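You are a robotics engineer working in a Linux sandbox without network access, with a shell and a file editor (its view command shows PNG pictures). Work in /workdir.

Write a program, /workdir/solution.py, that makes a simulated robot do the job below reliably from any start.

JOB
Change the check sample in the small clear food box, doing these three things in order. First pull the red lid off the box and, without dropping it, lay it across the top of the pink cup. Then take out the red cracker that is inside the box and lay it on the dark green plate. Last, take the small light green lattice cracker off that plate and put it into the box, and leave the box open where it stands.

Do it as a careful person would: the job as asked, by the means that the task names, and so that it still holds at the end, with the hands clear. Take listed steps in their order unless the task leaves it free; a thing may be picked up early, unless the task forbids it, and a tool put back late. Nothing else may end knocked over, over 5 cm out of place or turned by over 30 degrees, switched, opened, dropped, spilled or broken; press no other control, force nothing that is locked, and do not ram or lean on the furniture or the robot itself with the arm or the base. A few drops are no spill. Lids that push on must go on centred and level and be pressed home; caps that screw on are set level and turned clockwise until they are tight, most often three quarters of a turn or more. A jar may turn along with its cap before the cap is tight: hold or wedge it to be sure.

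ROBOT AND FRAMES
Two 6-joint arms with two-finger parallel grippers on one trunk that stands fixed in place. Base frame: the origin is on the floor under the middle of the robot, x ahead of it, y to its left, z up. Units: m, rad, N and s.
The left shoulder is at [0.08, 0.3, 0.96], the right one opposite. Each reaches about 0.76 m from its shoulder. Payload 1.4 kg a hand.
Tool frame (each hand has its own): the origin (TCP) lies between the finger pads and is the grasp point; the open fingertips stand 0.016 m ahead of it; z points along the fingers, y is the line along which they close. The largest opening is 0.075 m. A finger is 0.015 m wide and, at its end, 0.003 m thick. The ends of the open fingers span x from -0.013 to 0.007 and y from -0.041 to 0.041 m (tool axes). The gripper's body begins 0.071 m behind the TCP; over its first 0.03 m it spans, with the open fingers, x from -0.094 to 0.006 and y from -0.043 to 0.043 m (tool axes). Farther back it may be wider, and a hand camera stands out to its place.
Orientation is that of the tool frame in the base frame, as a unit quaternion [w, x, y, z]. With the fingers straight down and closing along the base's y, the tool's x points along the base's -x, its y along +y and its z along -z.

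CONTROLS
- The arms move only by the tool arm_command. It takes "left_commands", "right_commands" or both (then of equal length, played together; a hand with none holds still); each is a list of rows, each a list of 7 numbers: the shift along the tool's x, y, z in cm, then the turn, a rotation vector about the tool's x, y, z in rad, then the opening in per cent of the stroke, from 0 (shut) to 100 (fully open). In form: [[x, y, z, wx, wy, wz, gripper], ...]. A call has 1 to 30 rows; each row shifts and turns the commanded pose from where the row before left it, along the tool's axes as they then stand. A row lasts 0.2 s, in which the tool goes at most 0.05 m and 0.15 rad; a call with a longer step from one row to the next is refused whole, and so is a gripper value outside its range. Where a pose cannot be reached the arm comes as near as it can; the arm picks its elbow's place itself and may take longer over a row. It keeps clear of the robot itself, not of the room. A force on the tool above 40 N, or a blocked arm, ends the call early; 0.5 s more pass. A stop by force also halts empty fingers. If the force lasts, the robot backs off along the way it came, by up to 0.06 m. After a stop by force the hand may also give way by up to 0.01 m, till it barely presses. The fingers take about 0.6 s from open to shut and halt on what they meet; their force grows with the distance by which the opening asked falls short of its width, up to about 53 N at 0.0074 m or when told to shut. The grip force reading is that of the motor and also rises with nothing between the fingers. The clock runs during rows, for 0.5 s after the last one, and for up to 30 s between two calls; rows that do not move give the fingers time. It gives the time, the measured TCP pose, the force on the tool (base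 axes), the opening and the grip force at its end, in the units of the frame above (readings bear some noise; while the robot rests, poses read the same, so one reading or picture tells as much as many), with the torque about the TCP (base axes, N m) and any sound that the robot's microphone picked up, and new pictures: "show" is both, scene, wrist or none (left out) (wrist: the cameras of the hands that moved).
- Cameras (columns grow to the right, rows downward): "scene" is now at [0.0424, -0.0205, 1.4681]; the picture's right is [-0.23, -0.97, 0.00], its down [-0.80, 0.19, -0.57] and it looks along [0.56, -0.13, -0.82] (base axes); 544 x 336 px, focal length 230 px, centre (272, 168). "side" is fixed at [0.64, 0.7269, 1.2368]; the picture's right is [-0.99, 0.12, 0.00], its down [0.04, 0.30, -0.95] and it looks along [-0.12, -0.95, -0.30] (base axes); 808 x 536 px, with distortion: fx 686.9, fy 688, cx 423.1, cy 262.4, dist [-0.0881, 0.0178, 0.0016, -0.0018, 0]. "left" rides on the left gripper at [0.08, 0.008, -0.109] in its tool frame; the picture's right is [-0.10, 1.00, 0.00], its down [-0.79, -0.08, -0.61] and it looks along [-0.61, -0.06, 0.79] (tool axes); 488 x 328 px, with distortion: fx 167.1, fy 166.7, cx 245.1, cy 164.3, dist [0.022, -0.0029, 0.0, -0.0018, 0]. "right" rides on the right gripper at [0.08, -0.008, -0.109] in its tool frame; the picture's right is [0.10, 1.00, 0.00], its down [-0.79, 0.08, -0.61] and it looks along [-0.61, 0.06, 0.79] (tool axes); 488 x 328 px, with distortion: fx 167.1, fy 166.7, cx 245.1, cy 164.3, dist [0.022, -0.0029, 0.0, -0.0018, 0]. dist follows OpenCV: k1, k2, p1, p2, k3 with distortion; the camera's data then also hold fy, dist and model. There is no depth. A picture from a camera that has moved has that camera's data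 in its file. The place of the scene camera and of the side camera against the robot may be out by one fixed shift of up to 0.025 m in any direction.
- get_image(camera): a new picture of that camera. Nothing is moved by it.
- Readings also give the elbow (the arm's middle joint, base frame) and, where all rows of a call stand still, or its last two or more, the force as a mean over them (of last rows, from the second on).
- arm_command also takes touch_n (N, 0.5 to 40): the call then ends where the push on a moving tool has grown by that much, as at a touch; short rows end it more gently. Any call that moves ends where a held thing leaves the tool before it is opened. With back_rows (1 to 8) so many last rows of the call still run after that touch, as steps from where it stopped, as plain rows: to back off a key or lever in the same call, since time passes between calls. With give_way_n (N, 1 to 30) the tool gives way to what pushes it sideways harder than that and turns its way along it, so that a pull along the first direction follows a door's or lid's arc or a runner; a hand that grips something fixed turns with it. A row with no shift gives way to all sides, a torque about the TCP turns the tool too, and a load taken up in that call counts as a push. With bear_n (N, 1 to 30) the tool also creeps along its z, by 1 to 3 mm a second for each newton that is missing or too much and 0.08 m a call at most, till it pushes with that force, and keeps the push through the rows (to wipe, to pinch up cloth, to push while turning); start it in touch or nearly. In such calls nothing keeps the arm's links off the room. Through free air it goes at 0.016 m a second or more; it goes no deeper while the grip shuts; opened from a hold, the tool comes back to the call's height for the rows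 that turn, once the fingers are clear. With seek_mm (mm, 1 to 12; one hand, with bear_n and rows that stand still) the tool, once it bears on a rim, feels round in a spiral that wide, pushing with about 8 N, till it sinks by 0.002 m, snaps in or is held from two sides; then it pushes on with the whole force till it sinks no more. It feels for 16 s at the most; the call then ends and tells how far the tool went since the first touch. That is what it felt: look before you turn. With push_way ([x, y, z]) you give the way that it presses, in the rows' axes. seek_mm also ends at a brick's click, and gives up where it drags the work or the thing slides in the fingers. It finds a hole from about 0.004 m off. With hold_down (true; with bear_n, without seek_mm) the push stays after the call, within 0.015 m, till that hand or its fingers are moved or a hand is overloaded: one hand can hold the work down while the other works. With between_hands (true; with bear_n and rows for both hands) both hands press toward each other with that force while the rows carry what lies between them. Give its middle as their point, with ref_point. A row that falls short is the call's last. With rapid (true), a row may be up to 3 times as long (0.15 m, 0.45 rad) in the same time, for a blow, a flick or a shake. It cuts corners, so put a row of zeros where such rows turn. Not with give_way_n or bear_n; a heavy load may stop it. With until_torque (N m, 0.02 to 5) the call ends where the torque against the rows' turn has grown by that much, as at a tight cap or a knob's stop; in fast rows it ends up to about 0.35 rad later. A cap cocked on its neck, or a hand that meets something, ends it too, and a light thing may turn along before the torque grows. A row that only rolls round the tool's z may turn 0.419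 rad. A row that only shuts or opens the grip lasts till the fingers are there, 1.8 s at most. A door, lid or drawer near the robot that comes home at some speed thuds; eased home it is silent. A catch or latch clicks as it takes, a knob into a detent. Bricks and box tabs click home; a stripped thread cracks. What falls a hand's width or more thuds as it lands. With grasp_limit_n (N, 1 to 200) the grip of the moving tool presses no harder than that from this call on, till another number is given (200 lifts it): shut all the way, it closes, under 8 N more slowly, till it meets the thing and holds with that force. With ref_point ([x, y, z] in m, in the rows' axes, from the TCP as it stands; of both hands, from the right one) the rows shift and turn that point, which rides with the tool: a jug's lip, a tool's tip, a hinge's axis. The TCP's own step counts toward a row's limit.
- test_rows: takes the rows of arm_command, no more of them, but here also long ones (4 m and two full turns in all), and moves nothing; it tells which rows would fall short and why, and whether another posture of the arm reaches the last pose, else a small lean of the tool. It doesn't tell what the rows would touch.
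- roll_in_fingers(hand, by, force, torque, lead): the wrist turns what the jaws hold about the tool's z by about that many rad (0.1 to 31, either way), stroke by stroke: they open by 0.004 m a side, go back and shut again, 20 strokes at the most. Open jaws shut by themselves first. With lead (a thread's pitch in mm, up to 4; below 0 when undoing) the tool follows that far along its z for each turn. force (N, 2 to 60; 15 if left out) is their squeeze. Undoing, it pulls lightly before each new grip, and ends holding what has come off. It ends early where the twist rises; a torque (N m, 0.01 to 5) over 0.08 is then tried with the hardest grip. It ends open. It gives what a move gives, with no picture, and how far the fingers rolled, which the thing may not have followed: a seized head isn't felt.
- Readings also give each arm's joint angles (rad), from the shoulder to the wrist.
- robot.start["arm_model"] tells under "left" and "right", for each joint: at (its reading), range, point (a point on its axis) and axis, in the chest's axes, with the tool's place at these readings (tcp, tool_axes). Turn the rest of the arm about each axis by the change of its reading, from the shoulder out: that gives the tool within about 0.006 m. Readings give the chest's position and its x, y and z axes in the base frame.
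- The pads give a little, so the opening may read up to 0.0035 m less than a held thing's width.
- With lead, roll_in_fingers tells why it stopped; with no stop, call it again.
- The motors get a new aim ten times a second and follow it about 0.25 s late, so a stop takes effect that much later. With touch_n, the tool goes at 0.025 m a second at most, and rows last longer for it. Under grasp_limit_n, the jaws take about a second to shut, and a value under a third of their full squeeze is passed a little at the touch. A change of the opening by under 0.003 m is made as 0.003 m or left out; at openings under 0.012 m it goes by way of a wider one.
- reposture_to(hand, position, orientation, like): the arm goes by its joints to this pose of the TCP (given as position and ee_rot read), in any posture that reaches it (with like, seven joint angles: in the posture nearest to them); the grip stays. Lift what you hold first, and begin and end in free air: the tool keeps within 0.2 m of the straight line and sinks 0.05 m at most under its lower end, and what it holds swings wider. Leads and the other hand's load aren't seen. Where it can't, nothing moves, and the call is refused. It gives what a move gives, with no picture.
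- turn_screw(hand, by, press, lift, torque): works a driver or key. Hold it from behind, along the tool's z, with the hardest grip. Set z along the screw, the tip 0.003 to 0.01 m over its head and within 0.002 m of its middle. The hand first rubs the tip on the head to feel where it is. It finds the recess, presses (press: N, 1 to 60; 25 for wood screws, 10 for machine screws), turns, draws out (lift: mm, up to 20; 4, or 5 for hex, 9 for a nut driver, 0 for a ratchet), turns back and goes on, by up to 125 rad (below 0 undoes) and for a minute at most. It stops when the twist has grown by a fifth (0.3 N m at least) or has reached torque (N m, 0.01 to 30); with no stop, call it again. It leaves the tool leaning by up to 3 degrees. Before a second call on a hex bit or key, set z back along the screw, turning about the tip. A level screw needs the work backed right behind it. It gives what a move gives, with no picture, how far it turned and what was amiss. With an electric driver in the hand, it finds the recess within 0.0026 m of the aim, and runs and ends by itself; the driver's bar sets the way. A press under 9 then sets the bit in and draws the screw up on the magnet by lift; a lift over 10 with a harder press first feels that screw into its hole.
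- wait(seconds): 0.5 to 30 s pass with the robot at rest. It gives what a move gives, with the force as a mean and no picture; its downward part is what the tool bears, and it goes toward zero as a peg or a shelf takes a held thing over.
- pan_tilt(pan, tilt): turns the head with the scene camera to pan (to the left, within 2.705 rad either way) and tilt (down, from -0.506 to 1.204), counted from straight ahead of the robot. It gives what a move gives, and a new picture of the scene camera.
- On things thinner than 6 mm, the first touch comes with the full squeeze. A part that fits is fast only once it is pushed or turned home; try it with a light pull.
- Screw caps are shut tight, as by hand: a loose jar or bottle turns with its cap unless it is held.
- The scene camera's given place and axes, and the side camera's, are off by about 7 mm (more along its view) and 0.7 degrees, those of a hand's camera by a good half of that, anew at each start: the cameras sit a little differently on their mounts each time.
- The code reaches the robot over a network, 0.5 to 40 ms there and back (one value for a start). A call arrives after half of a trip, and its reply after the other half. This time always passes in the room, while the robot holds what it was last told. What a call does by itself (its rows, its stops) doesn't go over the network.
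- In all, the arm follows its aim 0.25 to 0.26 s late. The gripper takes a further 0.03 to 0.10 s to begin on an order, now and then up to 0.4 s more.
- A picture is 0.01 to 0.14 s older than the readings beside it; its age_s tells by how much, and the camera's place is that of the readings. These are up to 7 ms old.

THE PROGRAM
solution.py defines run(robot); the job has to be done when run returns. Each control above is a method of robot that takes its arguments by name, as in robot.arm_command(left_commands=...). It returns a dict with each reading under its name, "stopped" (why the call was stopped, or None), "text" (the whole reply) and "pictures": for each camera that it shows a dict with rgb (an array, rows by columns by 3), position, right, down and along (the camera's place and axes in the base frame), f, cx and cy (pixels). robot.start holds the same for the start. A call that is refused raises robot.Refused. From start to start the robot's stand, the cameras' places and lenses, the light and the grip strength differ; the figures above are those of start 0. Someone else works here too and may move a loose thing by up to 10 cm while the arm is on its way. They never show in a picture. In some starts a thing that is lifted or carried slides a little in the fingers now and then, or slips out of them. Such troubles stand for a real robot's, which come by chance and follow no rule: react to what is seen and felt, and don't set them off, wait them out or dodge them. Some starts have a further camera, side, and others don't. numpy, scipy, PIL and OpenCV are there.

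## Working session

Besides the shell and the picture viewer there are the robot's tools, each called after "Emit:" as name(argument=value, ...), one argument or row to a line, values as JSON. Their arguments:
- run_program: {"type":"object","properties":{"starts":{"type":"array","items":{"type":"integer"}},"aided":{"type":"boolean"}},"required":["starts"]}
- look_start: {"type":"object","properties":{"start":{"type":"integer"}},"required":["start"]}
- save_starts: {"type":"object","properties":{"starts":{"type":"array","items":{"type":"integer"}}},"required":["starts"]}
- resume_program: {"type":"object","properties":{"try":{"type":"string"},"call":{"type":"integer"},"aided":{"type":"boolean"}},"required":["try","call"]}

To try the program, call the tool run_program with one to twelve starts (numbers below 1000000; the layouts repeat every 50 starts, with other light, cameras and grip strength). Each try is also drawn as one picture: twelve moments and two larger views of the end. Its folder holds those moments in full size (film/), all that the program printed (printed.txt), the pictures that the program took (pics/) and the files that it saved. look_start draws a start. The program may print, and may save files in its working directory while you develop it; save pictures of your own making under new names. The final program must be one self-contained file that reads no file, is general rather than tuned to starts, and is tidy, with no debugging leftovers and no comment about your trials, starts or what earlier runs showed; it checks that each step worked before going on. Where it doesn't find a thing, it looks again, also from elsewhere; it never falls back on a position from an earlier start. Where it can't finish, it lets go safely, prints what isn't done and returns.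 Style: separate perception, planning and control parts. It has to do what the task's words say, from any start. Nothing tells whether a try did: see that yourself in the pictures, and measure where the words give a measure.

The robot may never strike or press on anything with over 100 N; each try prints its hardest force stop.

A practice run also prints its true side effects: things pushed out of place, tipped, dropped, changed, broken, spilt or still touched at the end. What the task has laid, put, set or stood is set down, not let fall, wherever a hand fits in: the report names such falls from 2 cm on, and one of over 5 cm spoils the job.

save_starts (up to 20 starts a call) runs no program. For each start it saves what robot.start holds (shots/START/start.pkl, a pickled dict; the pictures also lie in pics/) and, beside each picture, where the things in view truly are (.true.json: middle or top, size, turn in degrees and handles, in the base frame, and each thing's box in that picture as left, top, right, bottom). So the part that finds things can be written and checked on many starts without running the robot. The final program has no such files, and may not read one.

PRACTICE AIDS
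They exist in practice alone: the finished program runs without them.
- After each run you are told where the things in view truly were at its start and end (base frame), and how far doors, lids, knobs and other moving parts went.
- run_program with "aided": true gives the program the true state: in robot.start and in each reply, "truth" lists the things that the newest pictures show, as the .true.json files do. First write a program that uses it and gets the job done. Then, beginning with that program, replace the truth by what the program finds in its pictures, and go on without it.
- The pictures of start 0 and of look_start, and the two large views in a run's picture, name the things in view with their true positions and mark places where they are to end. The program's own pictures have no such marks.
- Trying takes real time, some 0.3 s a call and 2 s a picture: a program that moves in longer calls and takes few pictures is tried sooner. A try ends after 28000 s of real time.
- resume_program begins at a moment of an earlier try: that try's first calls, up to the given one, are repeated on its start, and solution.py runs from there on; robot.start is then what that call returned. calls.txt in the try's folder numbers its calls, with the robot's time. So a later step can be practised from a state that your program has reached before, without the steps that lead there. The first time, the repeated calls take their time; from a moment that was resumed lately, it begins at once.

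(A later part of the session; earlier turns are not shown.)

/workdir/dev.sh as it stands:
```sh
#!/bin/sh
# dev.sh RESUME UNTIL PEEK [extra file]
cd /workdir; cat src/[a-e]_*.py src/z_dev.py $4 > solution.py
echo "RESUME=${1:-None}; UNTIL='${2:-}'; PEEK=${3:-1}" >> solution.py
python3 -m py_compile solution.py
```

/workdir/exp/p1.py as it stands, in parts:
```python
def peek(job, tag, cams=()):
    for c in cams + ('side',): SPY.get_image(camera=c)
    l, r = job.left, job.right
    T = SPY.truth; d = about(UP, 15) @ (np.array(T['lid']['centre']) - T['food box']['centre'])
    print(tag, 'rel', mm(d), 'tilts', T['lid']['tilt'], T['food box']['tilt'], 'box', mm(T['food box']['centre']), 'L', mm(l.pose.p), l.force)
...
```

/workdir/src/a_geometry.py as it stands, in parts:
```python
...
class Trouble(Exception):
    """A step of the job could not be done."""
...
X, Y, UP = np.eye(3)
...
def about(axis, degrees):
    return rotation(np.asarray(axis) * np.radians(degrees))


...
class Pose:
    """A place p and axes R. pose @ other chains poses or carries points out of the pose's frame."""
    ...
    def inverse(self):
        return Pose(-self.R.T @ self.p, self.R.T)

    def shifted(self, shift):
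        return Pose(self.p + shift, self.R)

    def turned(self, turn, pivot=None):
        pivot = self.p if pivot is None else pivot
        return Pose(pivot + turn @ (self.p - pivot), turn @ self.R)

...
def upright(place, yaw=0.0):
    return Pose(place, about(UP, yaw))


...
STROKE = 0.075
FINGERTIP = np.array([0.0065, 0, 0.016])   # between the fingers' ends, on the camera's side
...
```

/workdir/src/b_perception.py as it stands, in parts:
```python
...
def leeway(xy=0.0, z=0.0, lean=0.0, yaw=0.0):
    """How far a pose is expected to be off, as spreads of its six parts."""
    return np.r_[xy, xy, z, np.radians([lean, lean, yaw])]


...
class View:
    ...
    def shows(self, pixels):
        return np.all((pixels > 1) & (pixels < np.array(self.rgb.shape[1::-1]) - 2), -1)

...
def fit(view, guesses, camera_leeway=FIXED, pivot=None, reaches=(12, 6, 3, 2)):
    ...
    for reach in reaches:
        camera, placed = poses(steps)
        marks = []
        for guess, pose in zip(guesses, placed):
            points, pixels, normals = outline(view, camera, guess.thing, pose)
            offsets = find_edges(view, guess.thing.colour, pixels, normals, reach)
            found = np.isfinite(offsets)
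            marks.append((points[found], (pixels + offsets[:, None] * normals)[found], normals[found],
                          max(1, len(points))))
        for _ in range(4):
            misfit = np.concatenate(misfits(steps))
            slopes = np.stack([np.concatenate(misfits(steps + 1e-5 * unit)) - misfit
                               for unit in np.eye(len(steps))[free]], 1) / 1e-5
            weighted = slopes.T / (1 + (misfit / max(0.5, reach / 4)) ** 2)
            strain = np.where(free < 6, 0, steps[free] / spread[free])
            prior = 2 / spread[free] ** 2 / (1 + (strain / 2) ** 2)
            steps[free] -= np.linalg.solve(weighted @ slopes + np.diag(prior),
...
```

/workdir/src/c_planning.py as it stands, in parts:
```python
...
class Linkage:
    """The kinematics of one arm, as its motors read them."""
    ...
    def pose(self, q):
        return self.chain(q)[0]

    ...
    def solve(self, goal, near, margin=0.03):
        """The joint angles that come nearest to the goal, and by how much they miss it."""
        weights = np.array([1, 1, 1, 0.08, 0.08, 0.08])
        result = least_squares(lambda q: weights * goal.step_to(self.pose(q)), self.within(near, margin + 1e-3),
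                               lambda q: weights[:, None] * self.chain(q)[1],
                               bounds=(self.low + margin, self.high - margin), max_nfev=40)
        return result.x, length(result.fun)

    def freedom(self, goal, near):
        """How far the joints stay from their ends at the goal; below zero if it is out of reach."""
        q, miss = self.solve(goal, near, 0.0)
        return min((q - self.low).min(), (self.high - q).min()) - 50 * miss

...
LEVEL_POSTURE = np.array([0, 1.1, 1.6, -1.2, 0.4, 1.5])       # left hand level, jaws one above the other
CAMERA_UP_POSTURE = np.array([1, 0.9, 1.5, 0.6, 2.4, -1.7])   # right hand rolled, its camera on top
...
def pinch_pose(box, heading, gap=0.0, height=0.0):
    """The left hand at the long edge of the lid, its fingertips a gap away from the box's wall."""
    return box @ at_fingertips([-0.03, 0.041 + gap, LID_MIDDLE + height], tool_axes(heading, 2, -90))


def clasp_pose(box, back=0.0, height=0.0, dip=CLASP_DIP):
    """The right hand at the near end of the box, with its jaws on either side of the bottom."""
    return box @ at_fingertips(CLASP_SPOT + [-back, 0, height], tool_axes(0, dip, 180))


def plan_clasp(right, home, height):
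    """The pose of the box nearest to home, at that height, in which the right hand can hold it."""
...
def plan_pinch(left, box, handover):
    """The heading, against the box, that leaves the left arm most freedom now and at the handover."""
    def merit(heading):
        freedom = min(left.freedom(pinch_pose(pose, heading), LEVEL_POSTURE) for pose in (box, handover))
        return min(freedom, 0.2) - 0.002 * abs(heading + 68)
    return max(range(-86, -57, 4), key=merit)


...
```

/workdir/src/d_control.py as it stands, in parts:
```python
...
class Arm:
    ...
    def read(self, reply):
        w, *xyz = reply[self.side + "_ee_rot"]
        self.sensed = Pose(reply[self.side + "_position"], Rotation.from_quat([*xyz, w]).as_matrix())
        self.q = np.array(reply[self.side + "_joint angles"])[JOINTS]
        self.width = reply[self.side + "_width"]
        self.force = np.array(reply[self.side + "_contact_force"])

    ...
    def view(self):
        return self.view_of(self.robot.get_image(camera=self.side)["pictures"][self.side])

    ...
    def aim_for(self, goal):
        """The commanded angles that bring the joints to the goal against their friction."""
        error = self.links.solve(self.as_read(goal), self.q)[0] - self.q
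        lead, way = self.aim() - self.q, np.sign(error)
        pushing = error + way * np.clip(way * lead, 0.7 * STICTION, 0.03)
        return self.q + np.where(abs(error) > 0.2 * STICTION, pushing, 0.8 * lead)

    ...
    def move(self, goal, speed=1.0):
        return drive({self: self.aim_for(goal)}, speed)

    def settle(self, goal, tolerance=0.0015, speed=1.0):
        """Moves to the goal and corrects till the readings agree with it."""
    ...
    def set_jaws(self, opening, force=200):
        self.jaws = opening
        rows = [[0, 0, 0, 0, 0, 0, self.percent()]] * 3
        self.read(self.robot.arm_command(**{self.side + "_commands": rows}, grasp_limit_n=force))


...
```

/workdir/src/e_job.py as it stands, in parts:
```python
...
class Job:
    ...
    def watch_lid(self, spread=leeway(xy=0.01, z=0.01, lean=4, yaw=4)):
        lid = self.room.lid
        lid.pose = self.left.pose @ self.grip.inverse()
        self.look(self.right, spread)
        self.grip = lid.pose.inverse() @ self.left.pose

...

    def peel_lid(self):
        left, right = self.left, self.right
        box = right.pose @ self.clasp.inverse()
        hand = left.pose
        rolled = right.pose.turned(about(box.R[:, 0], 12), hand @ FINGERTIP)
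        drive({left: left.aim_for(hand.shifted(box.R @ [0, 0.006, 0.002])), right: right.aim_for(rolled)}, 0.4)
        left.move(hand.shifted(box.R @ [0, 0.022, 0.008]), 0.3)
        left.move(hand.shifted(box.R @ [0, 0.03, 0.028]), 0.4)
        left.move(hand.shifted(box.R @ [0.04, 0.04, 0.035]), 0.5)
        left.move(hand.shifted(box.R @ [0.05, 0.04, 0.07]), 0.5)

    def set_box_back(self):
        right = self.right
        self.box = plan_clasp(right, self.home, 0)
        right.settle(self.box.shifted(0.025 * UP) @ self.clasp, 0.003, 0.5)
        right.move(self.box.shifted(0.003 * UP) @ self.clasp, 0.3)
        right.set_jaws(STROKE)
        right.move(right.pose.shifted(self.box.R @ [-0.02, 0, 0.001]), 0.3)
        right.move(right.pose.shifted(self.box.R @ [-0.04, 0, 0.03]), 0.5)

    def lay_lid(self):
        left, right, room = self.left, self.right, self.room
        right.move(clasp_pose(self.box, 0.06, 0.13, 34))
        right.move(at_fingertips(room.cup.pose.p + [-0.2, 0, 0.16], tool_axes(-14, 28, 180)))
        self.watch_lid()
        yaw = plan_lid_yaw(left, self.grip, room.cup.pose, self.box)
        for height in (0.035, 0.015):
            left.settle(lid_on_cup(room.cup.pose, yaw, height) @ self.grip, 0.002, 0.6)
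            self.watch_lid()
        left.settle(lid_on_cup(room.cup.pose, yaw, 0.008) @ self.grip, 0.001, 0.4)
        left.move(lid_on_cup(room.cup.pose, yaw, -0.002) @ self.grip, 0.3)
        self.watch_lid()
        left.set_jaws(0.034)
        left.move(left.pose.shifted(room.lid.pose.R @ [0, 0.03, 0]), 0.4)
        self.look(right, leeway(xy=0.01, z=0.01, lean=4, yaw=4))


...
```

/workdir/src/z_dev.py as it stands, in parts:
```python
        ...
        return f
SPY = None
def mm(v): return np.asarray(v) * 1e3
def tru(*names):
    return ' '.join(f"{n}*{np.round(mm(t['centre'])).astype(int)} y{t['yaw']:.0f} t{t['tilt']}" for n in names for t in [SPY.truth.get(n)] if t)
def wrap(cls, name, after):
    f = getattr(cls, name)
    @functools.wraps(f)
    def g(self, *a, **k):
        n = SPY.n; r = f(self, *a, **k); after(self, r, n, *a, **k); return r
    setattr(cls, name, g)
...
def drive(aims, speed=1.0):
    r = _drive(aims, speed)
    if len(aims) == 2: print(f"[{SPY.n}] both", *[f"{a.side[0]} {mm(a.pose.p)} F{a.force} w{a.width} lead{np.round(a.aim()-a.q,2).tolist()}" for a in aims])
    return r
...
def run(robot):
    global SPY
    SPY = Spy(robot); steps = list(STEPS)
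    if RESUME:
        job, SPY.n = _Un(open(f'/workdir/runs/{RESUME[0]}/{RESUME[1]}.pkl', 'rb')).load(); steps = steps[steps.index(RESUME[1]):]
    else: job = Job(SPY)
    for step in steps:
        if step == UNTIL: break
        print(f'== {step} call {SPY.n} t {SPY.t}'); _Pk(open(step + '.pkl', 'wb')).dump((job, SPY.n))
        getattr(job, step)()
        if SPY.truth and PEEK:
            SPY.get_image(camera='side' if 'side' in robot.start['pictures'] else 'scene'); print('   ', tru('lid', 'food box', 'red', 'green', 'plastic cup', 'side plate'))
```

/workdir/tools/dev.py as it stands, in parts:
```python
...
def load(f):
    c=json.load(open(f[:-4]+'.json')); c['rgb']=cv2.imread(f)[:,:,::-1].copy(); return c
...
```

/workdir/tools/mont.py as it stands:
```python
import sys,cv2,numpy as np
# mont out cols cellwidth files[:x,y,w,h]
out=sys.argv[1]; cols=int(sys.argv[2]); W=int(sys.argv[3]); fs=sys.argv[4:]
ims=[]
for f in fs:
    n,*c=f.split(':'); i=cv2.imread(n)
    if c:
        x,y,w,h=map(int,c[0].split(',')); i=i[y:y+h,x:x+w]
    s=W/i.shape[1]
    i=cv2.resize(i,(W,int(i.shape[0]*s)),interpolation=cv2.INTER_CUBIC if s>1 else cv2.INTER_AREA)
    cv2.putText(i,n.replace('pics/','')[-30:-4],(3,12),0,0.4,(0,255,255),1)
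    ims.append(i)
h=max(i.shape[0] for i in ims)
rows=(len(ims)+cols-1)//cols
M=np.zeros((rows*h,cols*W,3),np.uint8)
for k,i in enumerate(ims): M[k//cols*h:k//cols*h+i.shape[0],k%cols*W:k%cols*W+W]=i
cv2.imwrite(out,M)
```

Emit:
resume_program(
  try="040_start6",
  call=51,
  aided=true,
)

```text
start 6: the program ran to its end; ended at 69 s after 38 calls; force stops 0; side effects: food box was pushed out of place; food box is still touched; food box/cap is still touched; picture: runs/042_start6/film.png
truly, at the start (base frame, m): food box middle [0.5, 0.03, 0.83], turned 0.0 degrees; cracker middle [0.5, 0.03, 0.812], turned -90.0 degrees; side plate middle [0.51, -0.18, 0.81], turned -90.0 degrees; cracker middle [0.51, -0.18, 0.814], turned -90.0 degrees; marker pen middle [0.63, -0.351, 0.808], turned -90.0 degrees; lid middle [0.5, 0.03, 0.859], turned 0.0 degrees; marker cap middle [0.682, -0.351, 0.809], turned -90.0 degrees; top right chest drawer middle [0.554, -0.194, 0.644], slid to 0.0 (shut 0.0, open 0.343); top left chest drawer middle [0.554, 0.194, 0.644], slid to 0.0 (shut 0.0, open 0.343); dial middle [0.71, -0.3, 0.848], turned to 0.0 degrees (shut 0.0, open 355.0); kitchen timer middle [0.71, -0.3, 0.817], turned -90.0 degrees; plastic cup middle [0.66, -0.05, 0.85], turned -90.0 degrees; tumbler middle [0.78, 0.33, 0.846], turned -90.0 degrees; dish cloth middle [0.582, 0.638, 0.801], its own corners [[0.478, 0.747, 0.801], [0.472, 0.54, 0.801], [0.681, 0.533, 0.801], [0.686, 0.74, 0.802]], 100% lying open
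truly, at the end (base frame, m): food box middle [0.504, 0.036, 0.846], turned -15.0 degrees; cracker middle [0.506, 0.038, 0.828], turned -105.0 degrees; side plate middle [0.51, -0.18, 0.81], turned -90.0 degrees; cracker middle [0.51, -0.18, 0.814], turned -90.0 degrees; lid middle [0.504, 0.041, 0.886], turned -15.0 degrees; plastic cup middle [0.66, -0.05, 0.85], turned -90.0 degrees; top left chest drawer middle [0.554, 0.194, 0.644], slid to 0.0 (shut 0.0, open 0.343); top right chest drawer middle [0.554, -0.194, 0.644], slid to 0.0 (shut 0.0, open 0.343); tumbler middle [0.78, 0.33, 0.846], turned -90.0 degrees; marker pen middle [0.63, -0.351, 0.808], turned -90.0 degrees; kitchen timer middle [0.71, -0.3, 0.817], turned -90.0 degrees; dial middle [0.71, -0.3, 0.848], turned to 0.0 degrees (shut 0.0, open 355.0); middle left chest drawer middle [0.554, 0.194, 0.419], slid to 0.0 (shut 0.0, open 0.343)
truly, parts that move: top right chest drawer slides from 0 (shut) to 343 (open) mm: 0 at the start, 0 to 0 on the way, 0 at the end; top left chest drawer slides from 0 (shut) to 343 (open) mm: 0 at the start, 0 to 0 on the way, 0 at the end; dial turns from 0 (shut) to 355 (open) degrees: 0 at the start, 0 to 0 on the way, 0 at the end; middle left chest drawer slides from 0 (shut) to 343 (open) mm: 0 at the start, 0 to 0 on the way, 0 at the end
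== peel_lid call 51 t 50.2
start rel [-1.2  0.7 31. ] tilts 1 1 box [502.  27. 857.] L [487.1  90.4 897.2] [-1.4 -1.3 -2.3]
a7 rel [-0.4 -2.2 34. ] tilts 1 5 box [503.  30. 852.] L [486.7  90.8 897.3] [ 0.   0.3 -2.5]
   y7 z2 rel [-0.2 -3.2 35. ] tilts 2 7 box [504.  34. 852.] L [489.6  96.3 898. ] [-2.  -0.7 -2.2]
   y14 z2 rel [-0.4 -2.2 35. ] tilts 2 8 box [504.  37. 852.] L [489.9  99.7 897.6] [-2.9 -2.3  1.3]
a9 rel [ 0.1 -4.1 36. ] tilts 2 8 box [503.  34. 849.] L [487.   91.9 896.6] [-0.2  1.3 -3.8]
   y7 z2 rel [-0.2 -3.2 35. ] tilts 2 8 box [503.  34. 850.] L [488.3  95.4 896.8] [-2.  -1.2 -3.4]
   y14 z2 rel [-0.4 -2.2 36. ] tilts 2 8 box [504.  37. 851.] L [490.   99.8 898. ] [-0.8 -2.5 -4.4]
a11 rel [ 0.1 -4.1 37. ] tilts 1 10 box [503.  34. 850.] L [487.2  91.2 896.9] [-1.9  2.   1.6]
   y7 z2 rel [ 0.1 -4.1 37. ] tilts 1 10 box [503.  34. 849.] L [488.4  94.4 896.6] [-1.7 -1.6 -0.2]
   y14 z2 rel [ 0.8 -2.9 37. ] tilts 2 10 box [502.  40. 848.] L [488.7 101.8 896.8] [-1.7 -2.3 -2. ]
a13 rel [ 0.1 -4.1 39. ] tilts 1 12 box [504.  34. 849.] L [487.7  92.  898. ] [-3.   1.2  1.1]
   y7 z2 rel [-0.9 -4.4 39. ] tilts 1 12 box [505.  35. 849.] L [488.8  95.9 898.4] [-4.4 -1.   0.3]
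   y14 z2 rel [-1.3  4.8 40. ] tilts 2 12 box [504.  36. 846.] L [490.8 105.7 896.6] [-1.2 -1.6 -2.8]
```

```bash
cd /workdir/runs/042_start6 && ls pics | tr '\n' ' '; f=($(ls pics/*_left.png | tail -9)); s=($(ls pics/*_side.png | tail -4)); python3 ../../tools/mont.py ../../view/a.png 3 600 ${f[0]}:150,30,240,180 ${f[5]}:150,30,240,180 ${f[6]}:150,30,240,180 ${f[8]}:150,30,240,180 ${s[0]}:420,250,200,150 ${s[3]}:420,250,200,150
```

```text
060_side.json 060_side.png 061_left.json 061_left.png 062_side.json 062_side.png 065_left.json 065_left.png 066_side.json 066_side.png 068_side.json 068_side.png 070_side.json 070_side.png 071_left.json 071_left.png 075_left.json 075_left.png 076_side.json 076_side.png 078_side.json 078_side.png 080_side.json 080_side.png 081_left.json 081_left.png 085_left.json 085_left.png 086_side.json 086_side.png 088_side.json 088_side.png 090_side.json 090_side.png 091_left.json 091_left.png 095_left.json 095_left.png 096_side.json 096_side.png 098_side.json 098_side.png 100_side.json 100_side.png 101_left.json 101_left.png 
```

View /workdir/view/a.png

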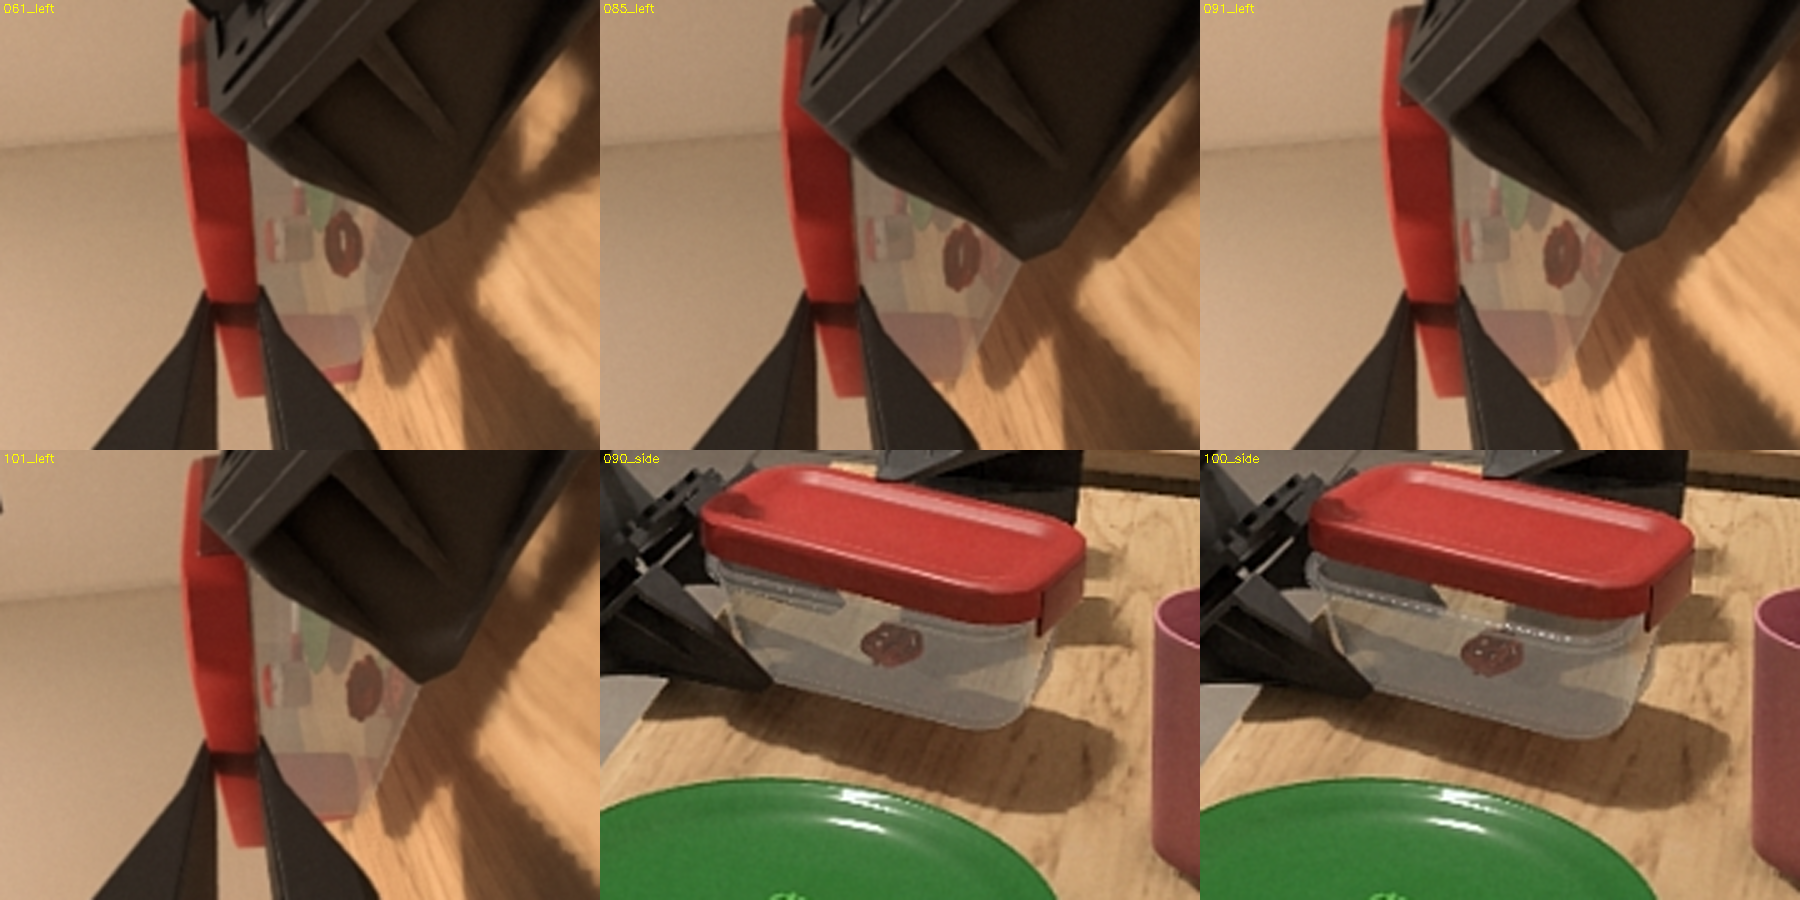

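```bash
cd /workdir && cat tools/dev.py && cat > /tmp/pl.py <<'E'
import pickle,glob
for f in sorted(glob.glob('/workdir/src/[a-d]_*.py')): exec(open(f).read())
np.set_printoptions(precision=2,suppress=True,linewidth=200)
st=pickle.load(open('/workdir/shots/0/start.pkl','rb'))
ch=Pose(st["chest position"], np.transpose(st["chest axes"]))
L=Linkage(st['arm_model']['left'],ch); R=Linkage(st['arm_model']['right'],ch)
print(L.low,L.high); print(L.points, L.axes, L.rest)
for c in [(0.5,0.03),(0.45,0.13),(0.5,0.08),(0.4,0.08),(0.45,0.03),(0.45,0.08)]:
    home=upright([*c,0.8])
    for H in (0.032,0.045):
        ho=plan_clasp(R,home,H); hd=plan_pinch(L,home,ho); dn=plan_clasp(R,home,0)
        print(c,H,'ho',ho.p,round(ho.yaw),'down',dn.p,round(dn.yaw),'heading',hd,'L0',L.solve(pinch_pose(home,hd),LEVEL_POSTURE)[0])
        for t in (0,-4,-7):
            b=ho.turned(about(ho.R[:,0],t),ho@[0,0.045,0.06])
            b2=b.turned(about(ho.R[:,0],15),b@[0,0.045,0.06])
            print('   t',t,'L',L.solve(pinch_pose(b,hd),LEVEL_POSTURE)[0],'%.2f'%L.freedom(pinch_pose(b,hd),LEVEL_POSTURE),'R',R.solve(clasp_pose(b),CAMERA_UP_POSTURE)[0],'%.2f'%R.freedom(clasp_pose(b),CAMERA_UP_POSTURE),'rolled',R.solve(clasp_pose(b2),CAMERA_UP_POSTURE)[0],'%.2f'%R.freedom(clasp_pose(b2),CAMERA_UP_POSTURE))
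E
python3 /tmp/pl.py
```

```text
import pickle,time,sys,json,glob
for f in ('a_geometry','b_perception'): exec(open(f'/workdir/src/{f}.py').read())
np.set_printoptions(precision=1,suppress=True,linewidth=200)
def qR(q): return Rotation.from_quat([q[1],q[2],q[3],q[0]]).as_matrix()
def load(f):
    c=json.load(open(f[:-4]+'.json')); c['rgb']=cv2.imread(f)[:,:,::-1].copy(); return c
def draw(v,items,sc=2):
    im=cv2.resize(v.rgb[...,::-1].astype(np.uint8),None,fx=sc,fy=sc,interpolation=cv2.INTER_CUBIC)
    for th,pose in items:
        pts,px,n=outline(v,v.pose,th,pose); r=find_edges(v,th.colour,px,n,2)
        for p,k in zip(px,r): cv2.circle(im,tuple(int(x) for x in (p+.5)*sc),1,(255,255,0) if abs(k)<1.2 else (255,0,255),-1)
    return im
[-2.58 -1.54  0.03 -1.54  0.03 -2.06] [3.02 2.06 3.05 1.54 3.11 2.06]
[[ 0.06  0.3  -0.04]
 [ 0.08  0.3   0.  ]
 [ 0.2   0.3   0.24]
 [ 0.44  0.3   0.17]
 [ 0.48  0.3   0.09]
 [ 0.44  0.3   0.06]] [[ 0.    0.   -1.  ]
 [-0.01  1.    0.  ]
 [-0.01  1.    0.  ]
 [-0.01  1.    0.  ]
 [ 1.    0.01  0.  ]
 [-0.    0.01  1.  ]] [-0.01  0.47  1.63  1.05  1.56 -0.01]
(0.5, 0.03) 0.032 ho [0.5  0.03 0.83] -18 down [0.5  0.03 0.8 ] -16 heading -66 L0 [ 0.11  0.96  2.12 -1.44  0.53  1.51]
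   t 0 L [ 0.08  0.94  1.8  -0.98  0.19  1.38] 0.15 R [ 1.02  0.91  1.45  0.54  2.38 -1.91] 0.15 rolled [ 1.02  0.88  1.6   0.18  2.32 -1.89] 0.17
   t -4 L [ 0.08  1.06  1.76 -1.41  0.18  1.75] 0.12 R [ 1.02  0.92  1.4   0.63  2.39 -1.92] 0.14 rolled [ 1.02  0.88  1.56  0.27  2.34 -1.89] 0.16
   t -7 L [ 0.08  1.1   1.75 -1.51  0.19  1.85] -0.11 R [ 1.02  0.94  1.36  0.71  2.41 -1.92] 0.14 rolled [ 1.02  0.89  1.53  0.34  2.35 -1.9 ] 0.16
(0.5, 0.03) 0.045 ho [0.5  0.03 0.85] -18 down [0.5  0.03 0.8 ] -16 heading -66 L0 [ 0.11  0.96  2.12 -1.44  0.53  1.51]
   t 0 L [ 0.08  0.91  1.81 -0.95  0.19  1.38] 0.15 R [ 1.02  0.88  1.44  0.57  2.38 -1.91] 0.15 rolled [ 1.02  0.85  1.59  0.21  2.32 -1.89] 0.17
   t -4 L [ 0.08  1.02  1.78 -1.39  0.18  1.75] 0.15 R [ 1.02  0.9   1.39  0.67  2.39 -1.92] 0.14 rolled [ 1.02  0.85  1.56  0.31  2.34 -1.89] 0.16
   t -7 L [ 0.08  1.06  1.76 -1.51  0.19  1.87] -0.09 R [ 1.02  0.91  1.35  0.74  2.41 -1.92] 0.14 rolled [ 1.02  0.86  1.53  0.38  2.35 -1.9 ] 0.16
(0.45, 0.13) 0.032 ho [0.45 0.13 0.83] -8 down [0.45 0.13 0.8 ] -6 heading -70 L0 [-0.17  0.89  2.28 -1.4   0.18  1.38]
   t 0 L [-0.17  0.71  2.12 -0.55  0.06  0.87] 0.02 R [ 1.19  1.03  1.21  0.65  2.38 -1.92] 0.14 rolled [ 1.19  0.98  1.39  0.28  2.32 -1.89] 0.17
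   t -4 L [-0.17  0.88  2.17 -1.51  0.06  1.62] -0.11 R [ 1.19  1.05  1.15  0.75  2.39 -1.92] 0.14 rolled [ 1.19  0.99  1.35  0.38  2.33 -1.9 ] 0.16
   t -7 L [-0.17  0.89  2.17 -1.51  0.06  1.63] -0.31 R [ 1.19  1.07  1.1   0.83  2.41 -1.93] 0.13 rolled [ 1.19  1.    1.32  0.45  2.35 -1.91] 0.15
(0.45, 0.13) 0.045 ho [0.45 0.13 0.85] -8 down [0.45 0.13 0.8 ] -6 heading -70 L0 [-0.17  0.89  2.28 -1.4   0.18  1.38]
   t 0 L [-0.17  0.66  2.12 -0.51  0.06  0.87] 0.02 R [ 1.19  1.    1.2   0.68  2.38 -1.92] 0.14 rolled [ 1.19  0.95  1.38  0.31  2.32 -1.89] 0.17
   t -4 L [-0.17  0.84  2.18 -1.51  0.06  1.65] -0.11 R [ 1.19  1.02  1.14  0.78  2.39 -1.92] 0.14 rolled [ 1.19  0.96  1.34  0.41  2.33 -1.9 ] 0.16
   t -7 L [-0.17  0.85  2.18 -1.51  0.06  1.66] -0.30 R [ 1.19  1.04  1.09  0.86  2.41 -1.93] 0.13 rolled [ 1.19  0.97  1.31  0.48  2.35 -1.91] 0.15
(0.5, 0.08) 0.032 ho [0.5  0.08 0.83] -14 down [0.5  0.08 0.8 ] -12 heading -66 L0 [-0.02  0.95  2.14 -1.42  0.4   1.49]
   t 0 L [-0.03  0.9   1.89 -0.97  0.14  1.33] 0.11 R [ 1.07  1.01  1.25  0.61  2.37 -1.95] 0.11 rolled [ 1.06  0.97  1.41  0.25  2.31 -1.92] 0.14
   t -4 L [-0.03  1.04  1.85 -1.51  0.14  1.78] 0.01 R [ 1.07  1.03  1.19  0.71  2.39 -1.95] 0.11 rolled [ 1.07  0.98  1.38  0.34  2.33 -1.93] 0.13
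   t -7 L [-0.03  1.04  1.86 -1.51  0.15  1.8 ] -0.19 R [ 1.07  1.05  1.14  0.79  2.4  -1.95] 0.11 rolled [ 1.07  0.98  1.34  0.41  2.34 -1.93] 0.13
(0.5, 0.08) 0.045 ho [0.5  0.08 0.85] -14 down [0.5  0.08 0.8 ] -12 heading -66 L0 [-0.02  0.95  2.14 -1.42  0.4   1.49]
   t 0 L [-0.03  0.86  1.9  -0.94  0.14  1.33] 0.11 R [ 1.07  0.99  1.24  0.64  2.37 -1.95] 0.11 rolled [ 1.06  0.94  1.41  0.28  2.31 -1.92] 0.14
   t -4 L [-0.03  1.    1.86 -1.5   0.14  1.8 ] 0.04 R [ 1.07  1.01  1.18  0.74  2.39 -1.95] 0.11 rolled [ 1.07  0.95  1.37  0.38  2.33 -1.93] 0.13
   t -7 L [-0.03  1.    1.87 -1.51  0.15  1.82] -0.17 R [ 1.07  1.02  1.13  0.82  2.4  -1.95] 0.11 rolled [ 1.07  0.96  1.34  0.45  2.34 -1.93] 0.13
(0.4, 0.08) 0.032 ho [0.4  0.08 0.83] -4 down [0.4  0.08 0.8 ] -2 heading -78 L0 [-0.03  0.87  2.4  -1.51  0.18  1.38]
   t 0 L [-0.03  0.71  2.37 -1.19  0.11  1.26] 0.08 R [ 1.25  0.76  1.74  0.37  2.37 -1.94] 0.12 rolled [ 1.25  0.74  1.87  0.03  2.31 -1.91] 0.15
   t -4 L [-0.03  0.8   2.36 -1.51  0.1   1.5 ] -0.16 R [ 1.25  0.77  1.7   0.47  2.39 -1.94] 0.12 rolled [ 1.25  0.74  1.84  0.12  2.33 -1.92] 0.14
   t -7 L [-0.03  0.8   2.35 -1.51  0.1   1.51] -0.36 R [ 1.25  0.78  1.67  0.54  2.4  -1.94] 0.12 rolled [ 1.25  0.75  1.81  0.19  2.34 -1.92] 0.14
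(0.4, 0.08) 0.045 ho [0.4  0.08 0.85] -4 down [0.4  0.08 0.8 ] -2 heading -78 L0 [-0.03  0.87  2.4  -1.51  0.18  1.38]
   t 0 L [-0.03  0.65  2.38 -1.14  0.11  1.26] 0.08 R [ 1.25  0.73  1.73  0.41  2.37 -1.94] 0.12 rolled [ 1.25  0.71  1.86  0.07  2.31 -1.91] 0.15
   t -4 L [-0.03  0.75  2.37 -1.51  0.11  1.54] -0.15 R [ 1.25  0.74  1.69  0.51  2.39 -1.94] 0.12 rolled [ 1.25  0.71  1.83  0.16  2.33 -1.92] 0.14
   t -7 L [-0.03  0.76  2.37 -1.51  0.1   1.54] -0.35 R [ 1.25  0.75  1.66  0.58  2.4  -1.94] 0.12 rolled [ 1.25  0.71  1.81  0.23  2.34 -1.92] 0.14
(0.45, 0.03) 0.032 ho [0.45 0.03 0.83] -12 down [0.45 0.03 0.8 ] -10 heading -78 L0 [ 0.11  0.93  2.18 -1.43  0.32  1.46]
   t 0 L [ 0.1   0.84  1.97 -0.9   0.1   1.23] 0.07 R [ 1.11  0.76  1.74  0.38  2.37 -1.94] 0.12 rolled [ 1.11  0.75  1.86  0.03  2.31 -1.91] 0.15
   t -4 L [ 0.1   0.99  1.95 -1.51  0.1   1.72] -0.07 R [ 1.11  0.77  1.7   0.47  2.39 -1.94] 0.12 rolled [ 1.11  0.75  1.83  0.12  2.33 -1.92] 0.14
   t -7 L [ 0.1   0.99  1.96 -1.51  0.1   1.73] -0.27 R [ 1.11  0.78  1.66  0.54  2.4  -1.94] 0.12 rolled [ 1.11  0.75  1.81  0.19  2.34 -1.92] 0.14
(0.45, 0.03) 0.045 ho [0.45 0.03 0.85] -12 down [0.45 0.03 0.8 ] -10 heading -78 L0 [ 0.11  0.93  2.18 -1.43  0.32  1.46]
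   t 0 L [ 0.1   0.8   1.98 -0.87  0.1   1.23] 0.07 R [ 1.11  0.73  1.73  0.42  2.37 -1.94] 0.12 rolled [ 1.11  0.71  1.86  0.07  2.31 -1.91] 0.15
   t -4 L [ 0.1   0.95  1.96 -1.51  0.1   1.75] -0.06 R [ 1.11  0.74  1.69  0.51  2.39 -1.94] 0.12 rolled [ 1.11  0.71  1.83  0.16  2.33 -1.92] 0.14
   t -7 L [ 0.1   0.95  1.97 -1.51  0.11  1.75] -0.26 R [ 1.11  0.75  1.65  0.58  2.4  -1.94] 0.12 rolled [ 1.11  0.72  1.8   0.23  2.34 -1.92] 0.14
(0.45, 0.08) 0.032 ho [0.45 0.08 0.83] -10 down [0.45 0.08 0.8 ] -8 heading -74 L0 [-0.03  0.91  2.24 -1.44  0.25  1.44]
   t 0 L [-0.03  0.78  2.08 -0.85  0.08  1.13] 0.05 R [ 1.15  0.88  1.5   0.5   2.38 -1.92] 0.14 rolled [ 1.15  0.86  1.64  0.15  2.32 -1.89] 0.16
   t -4 L [-0.03  0.93  2.07 -1.51  0.08  1.67] -0.10 R [ 1.16  0.89  1.45  0.6   2.39 -1.93] 0.13 rolled [ 1.15  0.86  1.61  0.24  2.33 -1.9 ] 0.16
   t -7 L [-0.03  0.93  2.07 -1.51  0.08  1.68] -0.30 R [ 1.16  0.91  1.41  0.67  2.41 -1.93] 0.13 rolled [ 1.15  0.86  1.58  0.31  2.34 -1.91] 0.15
(0.45, 0.08) 0.045 ho [0.45 0.08 0.85] -10 down [0.45 0.08 0.8 ] -8 heading -74 L0 [-0.03  0.91  2.24 -1.44  0.25  1.44]
   t 0 L [-0.03  0.74  2.08 -0.81  0.08  1.13] 0.05 R [ 1.15  0.85  1.49  0.54  2.38 -1.92] 0.14 rolled [ 1.15  0.82  1.64  0.18  2.32 -1.89] 0.16
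   t -4 L [-0.03  0.89  2.08 -1.51  0.08  1.69] -0.09 R [ 1.16  0.87  1.44  0.64  2.39 -1.93] 0.13 rolled [ 1.15  0.83  1.6   0.28  2.33 -1.9 ] 0.16
   t -7 L [-0.03  0.89  2.09 -1.51  0.08  1.7 ] -0.29 R [ 1.16  0.88  1.4   0.71  2.41 -1.93] 0.13 rolled [ 1.15  0.83  1.58  0.35  2.34 -1.91] 0.15
```

```bash
cd /workdir/runs/040_start6 && python3 ../../tools/mont.py ../../view/a.png 2 900 o031.jpg o034.jpg o037.jpg o043.jpg
```

```text
(no output)
```

View /workdir/view/a.png

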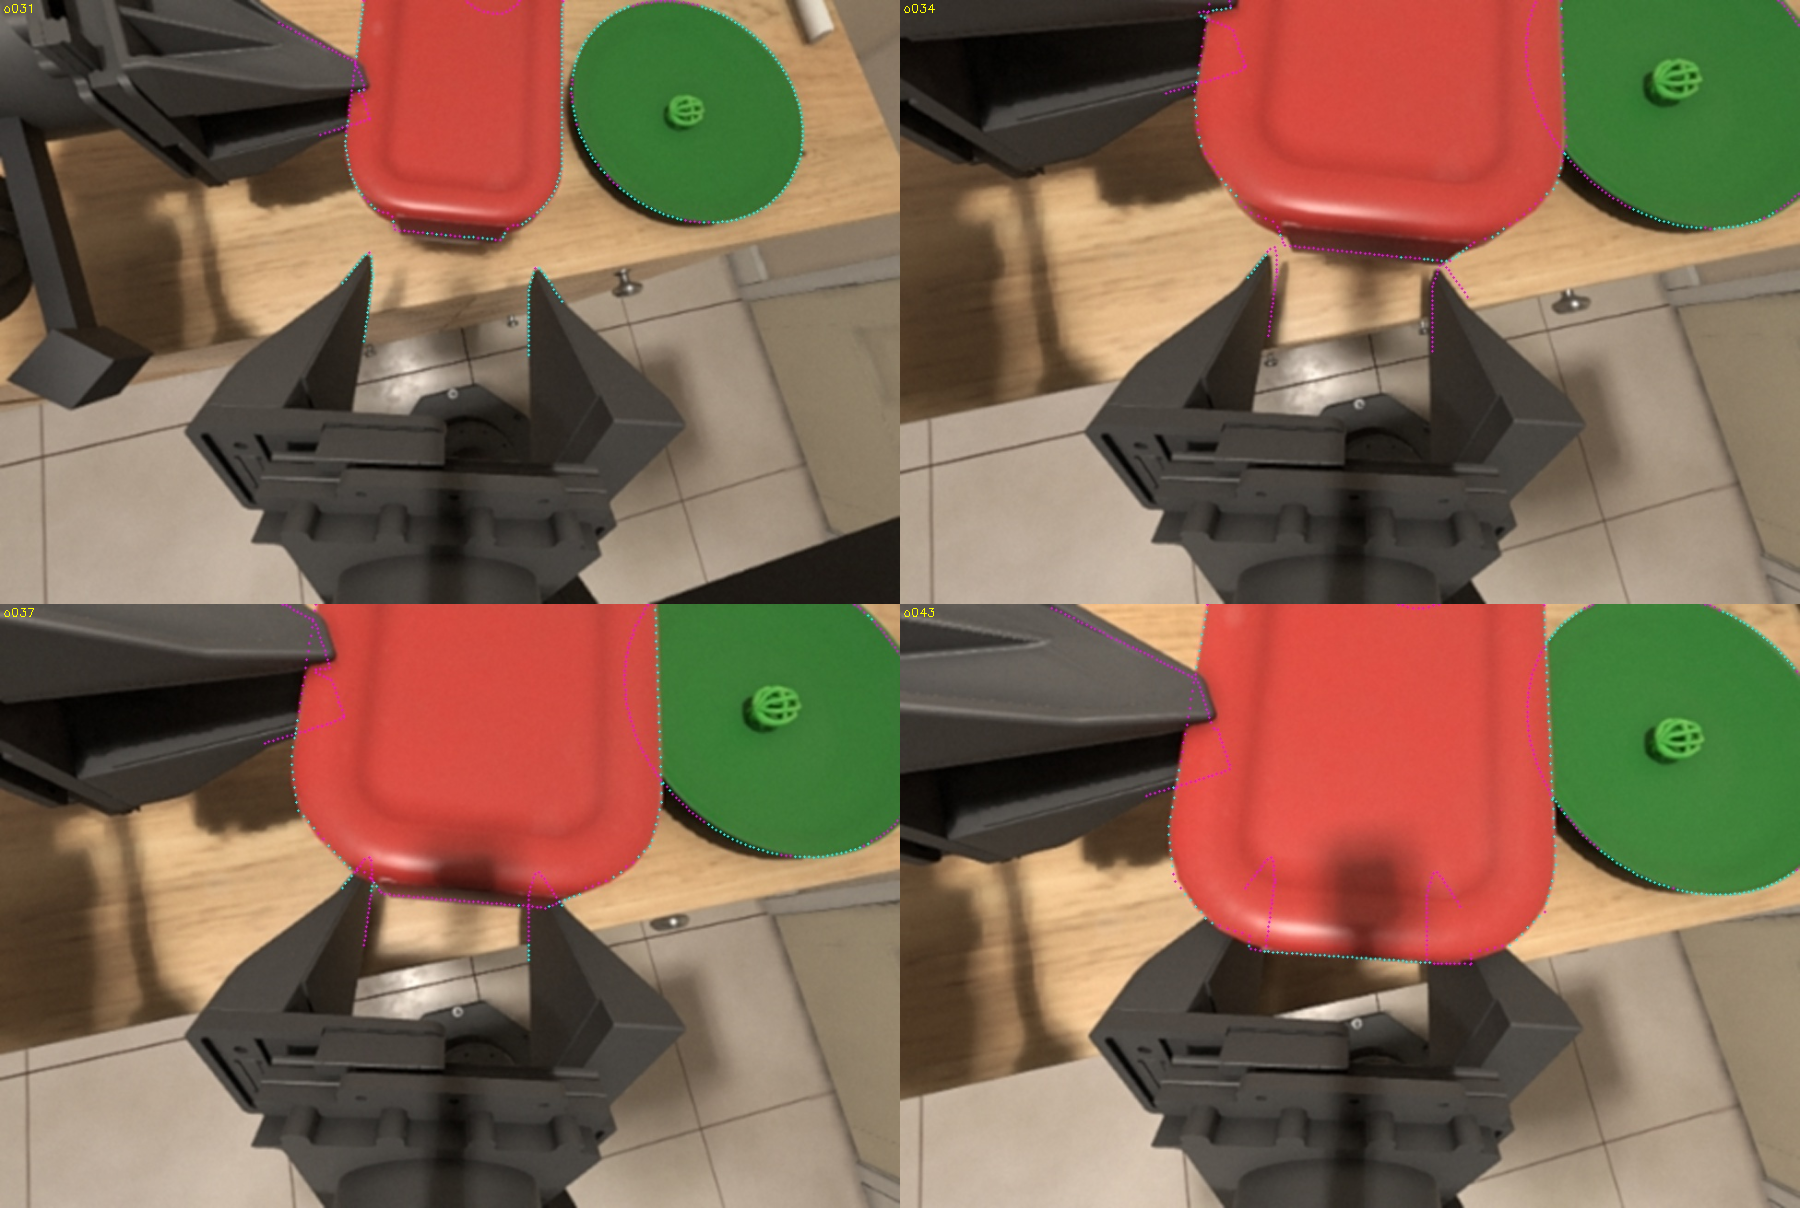

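```bash
cd /workdir && python3 - <<'E'
import re
p='src/b_perception.py'; s=open(p).read()
s=s.replace("""                          max(1, len(points))))""","""                          max(25, view.shows(pixels).sum())))""")
open(p,'w').write(s)
p='src/e_job.py'; s=open(p).read()
a=s.index("    def peel_lid(self):"); b=s.index("    def lay_lid(self):")
s=s[:a]+'''    def peel_lid(self):
        left, right, lid = self.left, self.right, self.room.lid
        box = right.pose @ self.clasp.inverse()
        hand, held = left.pose.shifted(0.008 * UP), right.pose.shifted(0.008 * UP)
        for roll in (12.5, 15, 18, 21):
            rolled = held.turned(about(box.R[:, 0], roll), hand @ FINGERTIP)
            for _ in range(2):
                drive({left: left.aim_for(hand.shifted(box.R @ [0, 0.002, 0.002])), right: right.aim_for(rolled)}, 0.4)
            for _ in range(2):
                left.move(hand.shifted(box.R @ [0, 0.016, 0.002]), 0.4)
            self.watch_lid(leeway(xy=0.005, z=0.002, lean=1, yaw=1))
            slide = self.clasp @ right.pose.inverse() @ lid.pose @ [-0.03, 0.045, 0.06]
            print('roll', roll, 'slide', slide * 1e3, 'kin', self.clasp @ right.pose.inverse() @ left.pose @ FINGERTIP * 1e3, tru('food box', 'red'))
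            if slide[1] > 0.045 + 0.007:
                break
        else:
            raise Trouble("the lid does not come free")
        left.move(hand.shifted(box.R @ [0, 0.022, 0.012]), 0.4)
        left.move(hand.shifted(box.R @ [0.01, 0.035, 0.03]), 0.5)
        right.move(held.shifted(-0.008 * UP), 0.5)
        left.move(hand.shifted(box.R @ [0.05, 0.05, 0.05]), 0.5)

    def set_box_back(self):
        right = self.right
        self.box = plan_clasp(right, self.home, 0)
        right.settle(self.box.shifted(0.025 * UP) @ self.clasp, 0.003, 0.5)
        peek('above')
        right.move(self.box.shifted(0.003 * UP) @ self.clasp, 0.3)
        peek('down')
        right.set_jaws(STROKE)
        peek('open')
        right.move(right.pose.shifted(self.box.R @ [-0.02, 0, 0.001]), 0.3)
        peek('back')
        right.move(right.pose.shifted(self.box.R @ [-0.04, 0, 0.03]), 0.5)

'''+s[b:]
open(p,'w').write(s)
p='src/z_dev.py'; s=open(p).read()
s=s.replace("def wrap(cls","""def peek(tag):
    if not SPY.truth: return
    SPY.get_image(camera='scene'); T = SPY.truth; j = SPY.job
    print(f'  [{SPY.n}] peek', tag, tru('lid', 'food box', 'red'), 'foot', T.get('food box', {}).get('foot_top_z'), 'Rtip', mm(j.right.pose @ FINGERTIP), j.right.force, j.right.width)
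def wrap(cls""")
s=s.replace("    for step in steps:\n","    SPY.job = job\n    for step in steps:\n")
s=s.replace("if len(aims) == 2: print","if len(aims) == 2 and BOTH: print").replace("SPY = None\n","SPY = None; BOTH = 0\n")
open(p,'w').write(s)
E
./dev.sh "('040_start6','peel_lid')" lay_lid 1
```

```text
(no output)
```

Emit:
resume_program(
  try="040_start6",
  call=51,
  aided=true,
)

```text
start 6: the program ran to its end; ended at 69 s after 21 calls; force stops 0; side effects: food box was pushed out of place; food box is still touched; food box/cap is still touched; cracker does not stay where it was left; picture: runs/043_start6/film.png
truly, at the start (base frame, m): food box middle [0.5, 0.03, 0.83], turned 0.0 degrees; cracker middle [0.5, 0.03, 0.812], turned -90.0 degrees; side plate middle [0.51, -0.18, 0.81], turned -90.0 degrees; cracker middle [0.51, -0.18, 0.814], turned -90.0 degrees; marker pen middle [0.63, -0.351, 0.808], turned -90.0 degrees; lid middle [0.5, 0.03, 0.859], turned 0.0 degrees; marker cap middle [0.682, -0.351, 0.809], turned -90.0 degrees; top right chest drawer middle [0.554, -0.194, 0.644], slid to 0.0 (shut 0.0, open 0.343); top left chest drawer middle [0.554, 0.194, 0.644], slid to 0.0 (shut 0.0, open 0.343); dial middle [0.71, -0.3, 0.848], turned to 0.0 degrees (shut 0.0, open 355.0); kitchen timer middle [0.71, -0.3, 0.817], turned -90.0 degrees; plastic cup middle [0.66, -0.05, 0.85], turned -90.0 degrees; tumbler middle [0.78, 0.33, 0.846], turned -90.0 degrees; dish cloth middle [0.582, 0.638, 0.801], its own corners [[0.478, 0.747, 0.801], [0.472, 0.54, 0.801], [0.681, 0.533, 0.801], [0.686, 0.74, 0.802]], 100% lying open
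truly, at the end (base frame, m): food box middle [0.449, 0.037, 0.845], turned -14.0 degrees; cracker middle [0.449, 0.034, 0.827], turned -104.0 degrees; side plate middle [0.51, -0.18, 0.81], turned -90.0 degrees; cracker middle [0.51, -0.18, 0.814], turned -90.0 degrees; lid middle [0.563, 0.062, 0.942], turned -15.0 degrees; plastic cup middle [0.66, -0.05, 0.85], turned -90.0 degrees; top left chest drawer middle [0.554, 0.194, 0.644], slid to 0.0 (shut 0.0, open 0.343); tumbler middle [0.78, 0.33, 0.846], turned -90.0 degrees; top right chest drawer middle [0.554, -0.194, 0.644], slid to 0.0 (shut 0.0, open 0.343)
truly, parts that move: top right chest drawer slides from 0 (shut) to 343 (open) mm: 0 at the start, 0 to 0 on the way, 0 at the end; top left chest drawer slides from 0 (shut) to 343 (open) mm: 0 at the start, 0 to 0 on the way, 0 at the end; dial turns from 0 (shut) to 355 (open) degrees: 0 at the start, 0 to 0 on the way, 0 at the end; middle left chest drawer slides from 0 (shut) to 343 (open) mm: 0 at the start, 0 to 0 on the way, 0 at the end
== peel_lid call 51 t 50.2
[56] look r err [ 5.  -7.8 -3.2] [-2.   3.4  1.3] seen lp lid [502.5  42.5 907.4] y-14.8 t1.1 tip [-40.3  -1.2  -7. ] lid*[505  42 897] y-15 t2
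roll 12.5 slide [-31.2  59.4  59.5] kin [-27.5  56.1  59. ] food box*[504  37 856] y-15 t13 red*[506  40 838] y-105 t13
    lid*[563  62 942] y-15 t2 food box*[499  24 851] y-15 t1 red*[498  21 833] y-105 t1 green*[ 510 -180  814] y-90 t0 plastic cup*[660 -50 850] y-90 t0 side plate*[ 510 -180  810] y-90 t0
== set_box_back call 61 t 61.4
[63] settle r n2 miss [-0.8  0.3 -0.3] [-0.3 -0.2  0. ] q [1.04, 0.85, 1.6, 0.34, 2.41, -1.98]
  [64] peek above lid*[563  62 942] y-15 t2 food box*[502  27 854] y-14 t2 red*[503  24 836] y-104 t2 foot [0.821, 0.888] Rtip [458.4  38.5 836.8] [ 0.6  0.9 -0.2] 0.0732
  [66] peek down lid*[563  62 942] y-15 t2 food box*[503  29 840] y-14 t2 red*[503  26 822] y-104 t2 foot [0.806, 0.873] Rtip [459.9  39.5 820.8] [-2.9 -4.5  4.8] 0.0732
[67] jaws r 0.0749
  [68] peek open lid*[563  62 942] y-15 t2 food box*[504  29 833] y-14 t2 red*[503  26 815] y-104 t2 foot [0.799, 0.866] Rtip [460.   39.4 820.9] [-3.1 -4.3  4.5] 0.0749
  [70] peek back lid*[563  62 942] y-15 t2 food box*[489  29 832] y-14 t1 red*[489  26 814] y-104 t1 foot [0.8, 0.864] Rtip [443.   42.1 820.8] [ 2.7  4.1 -2.8] 0.075
    lid*[563  62 942] y-15 t2 food box*[449  37 845] y-14 t13 red*[449  34 827] y-104 t13 green*[ 510 -180  814] y-90 t0 plastic cup*[660 -50 850] y-90 t0 side plate*[ 510 -180  810] y-90 t0
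```

```bash
cd /workdir && cat > exp/p2.py <<'E'

def peel(self):
        left, right, lid = self.left, self.right, self.room.lid
        box = right.pose @ self.clasp.inverse()
        hand, held = left.pose.shifted(0.008 * UP), right.pose.shifted(0.008 * UP)
        rolled = held.turned(about(box.R[:, 0], 12.5), hand @ FINGERTIP)
        for _ in range(2):
            drive({left: left.aim_for(hand.shifted(box.R @ [0, 0.002, 0.002])), right: right.aim_for(rolled)}, 0.4)
        for _ in range(2):
            left.move(hand.shifted(box.R @ [0, 0.016, 0.002]), 0.4)
        left.move(hand.shifted(box.R @ [0, 0.018, 0.018]), 0.4)
        right.move(held, 0.5)
        self.watch_lid(leeway(xy=0.005, z=0.002, lean=1, yaw=1))
def down(self):
        left, right, lid = self.left, self.right, self.room.lid
        box = self.box = plan_clasp(right, self.home, 0)
        over = Pose([0, 0.014, 0.016])
        for h, o in ((0.02, 0.016), (0.007, 0.012)):
          for _ in range(2):
            b = box.shifted(h * UP)
            drive({left: left.aim_for(b @ Pose([0, 0.014, o]) @ self.grip), right: right.aim_for(b @ self.clasp)}, 0.4)
          self.watch_lid(leeway(xy=0.005, z=0.002, lean=1, yaw=1))
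          print('rel', (self.clasp @ right.pose.inverse() @ lid.pose).p * 1e3)
        peek('down'); SPY.get_image(camera='side')
        right.set_jaws(STROKE)
        peek('open')
        r0 = right.pose
        for b in (5, 10, 15, 25):
            right.move(r0.shifted(self.box.R @ [-b * 1e-3, 0, 0.001]), 0.3)
            peek(f'back {b} {left.force}'); SPY.get_image(camera='side')
Job.peel_lid = peel; Job.set_box_back = down
E
./dev.sh "('040_start6','peel_lid')" lay_lid 0 exp/p2.py
```

```text
(no output)
```

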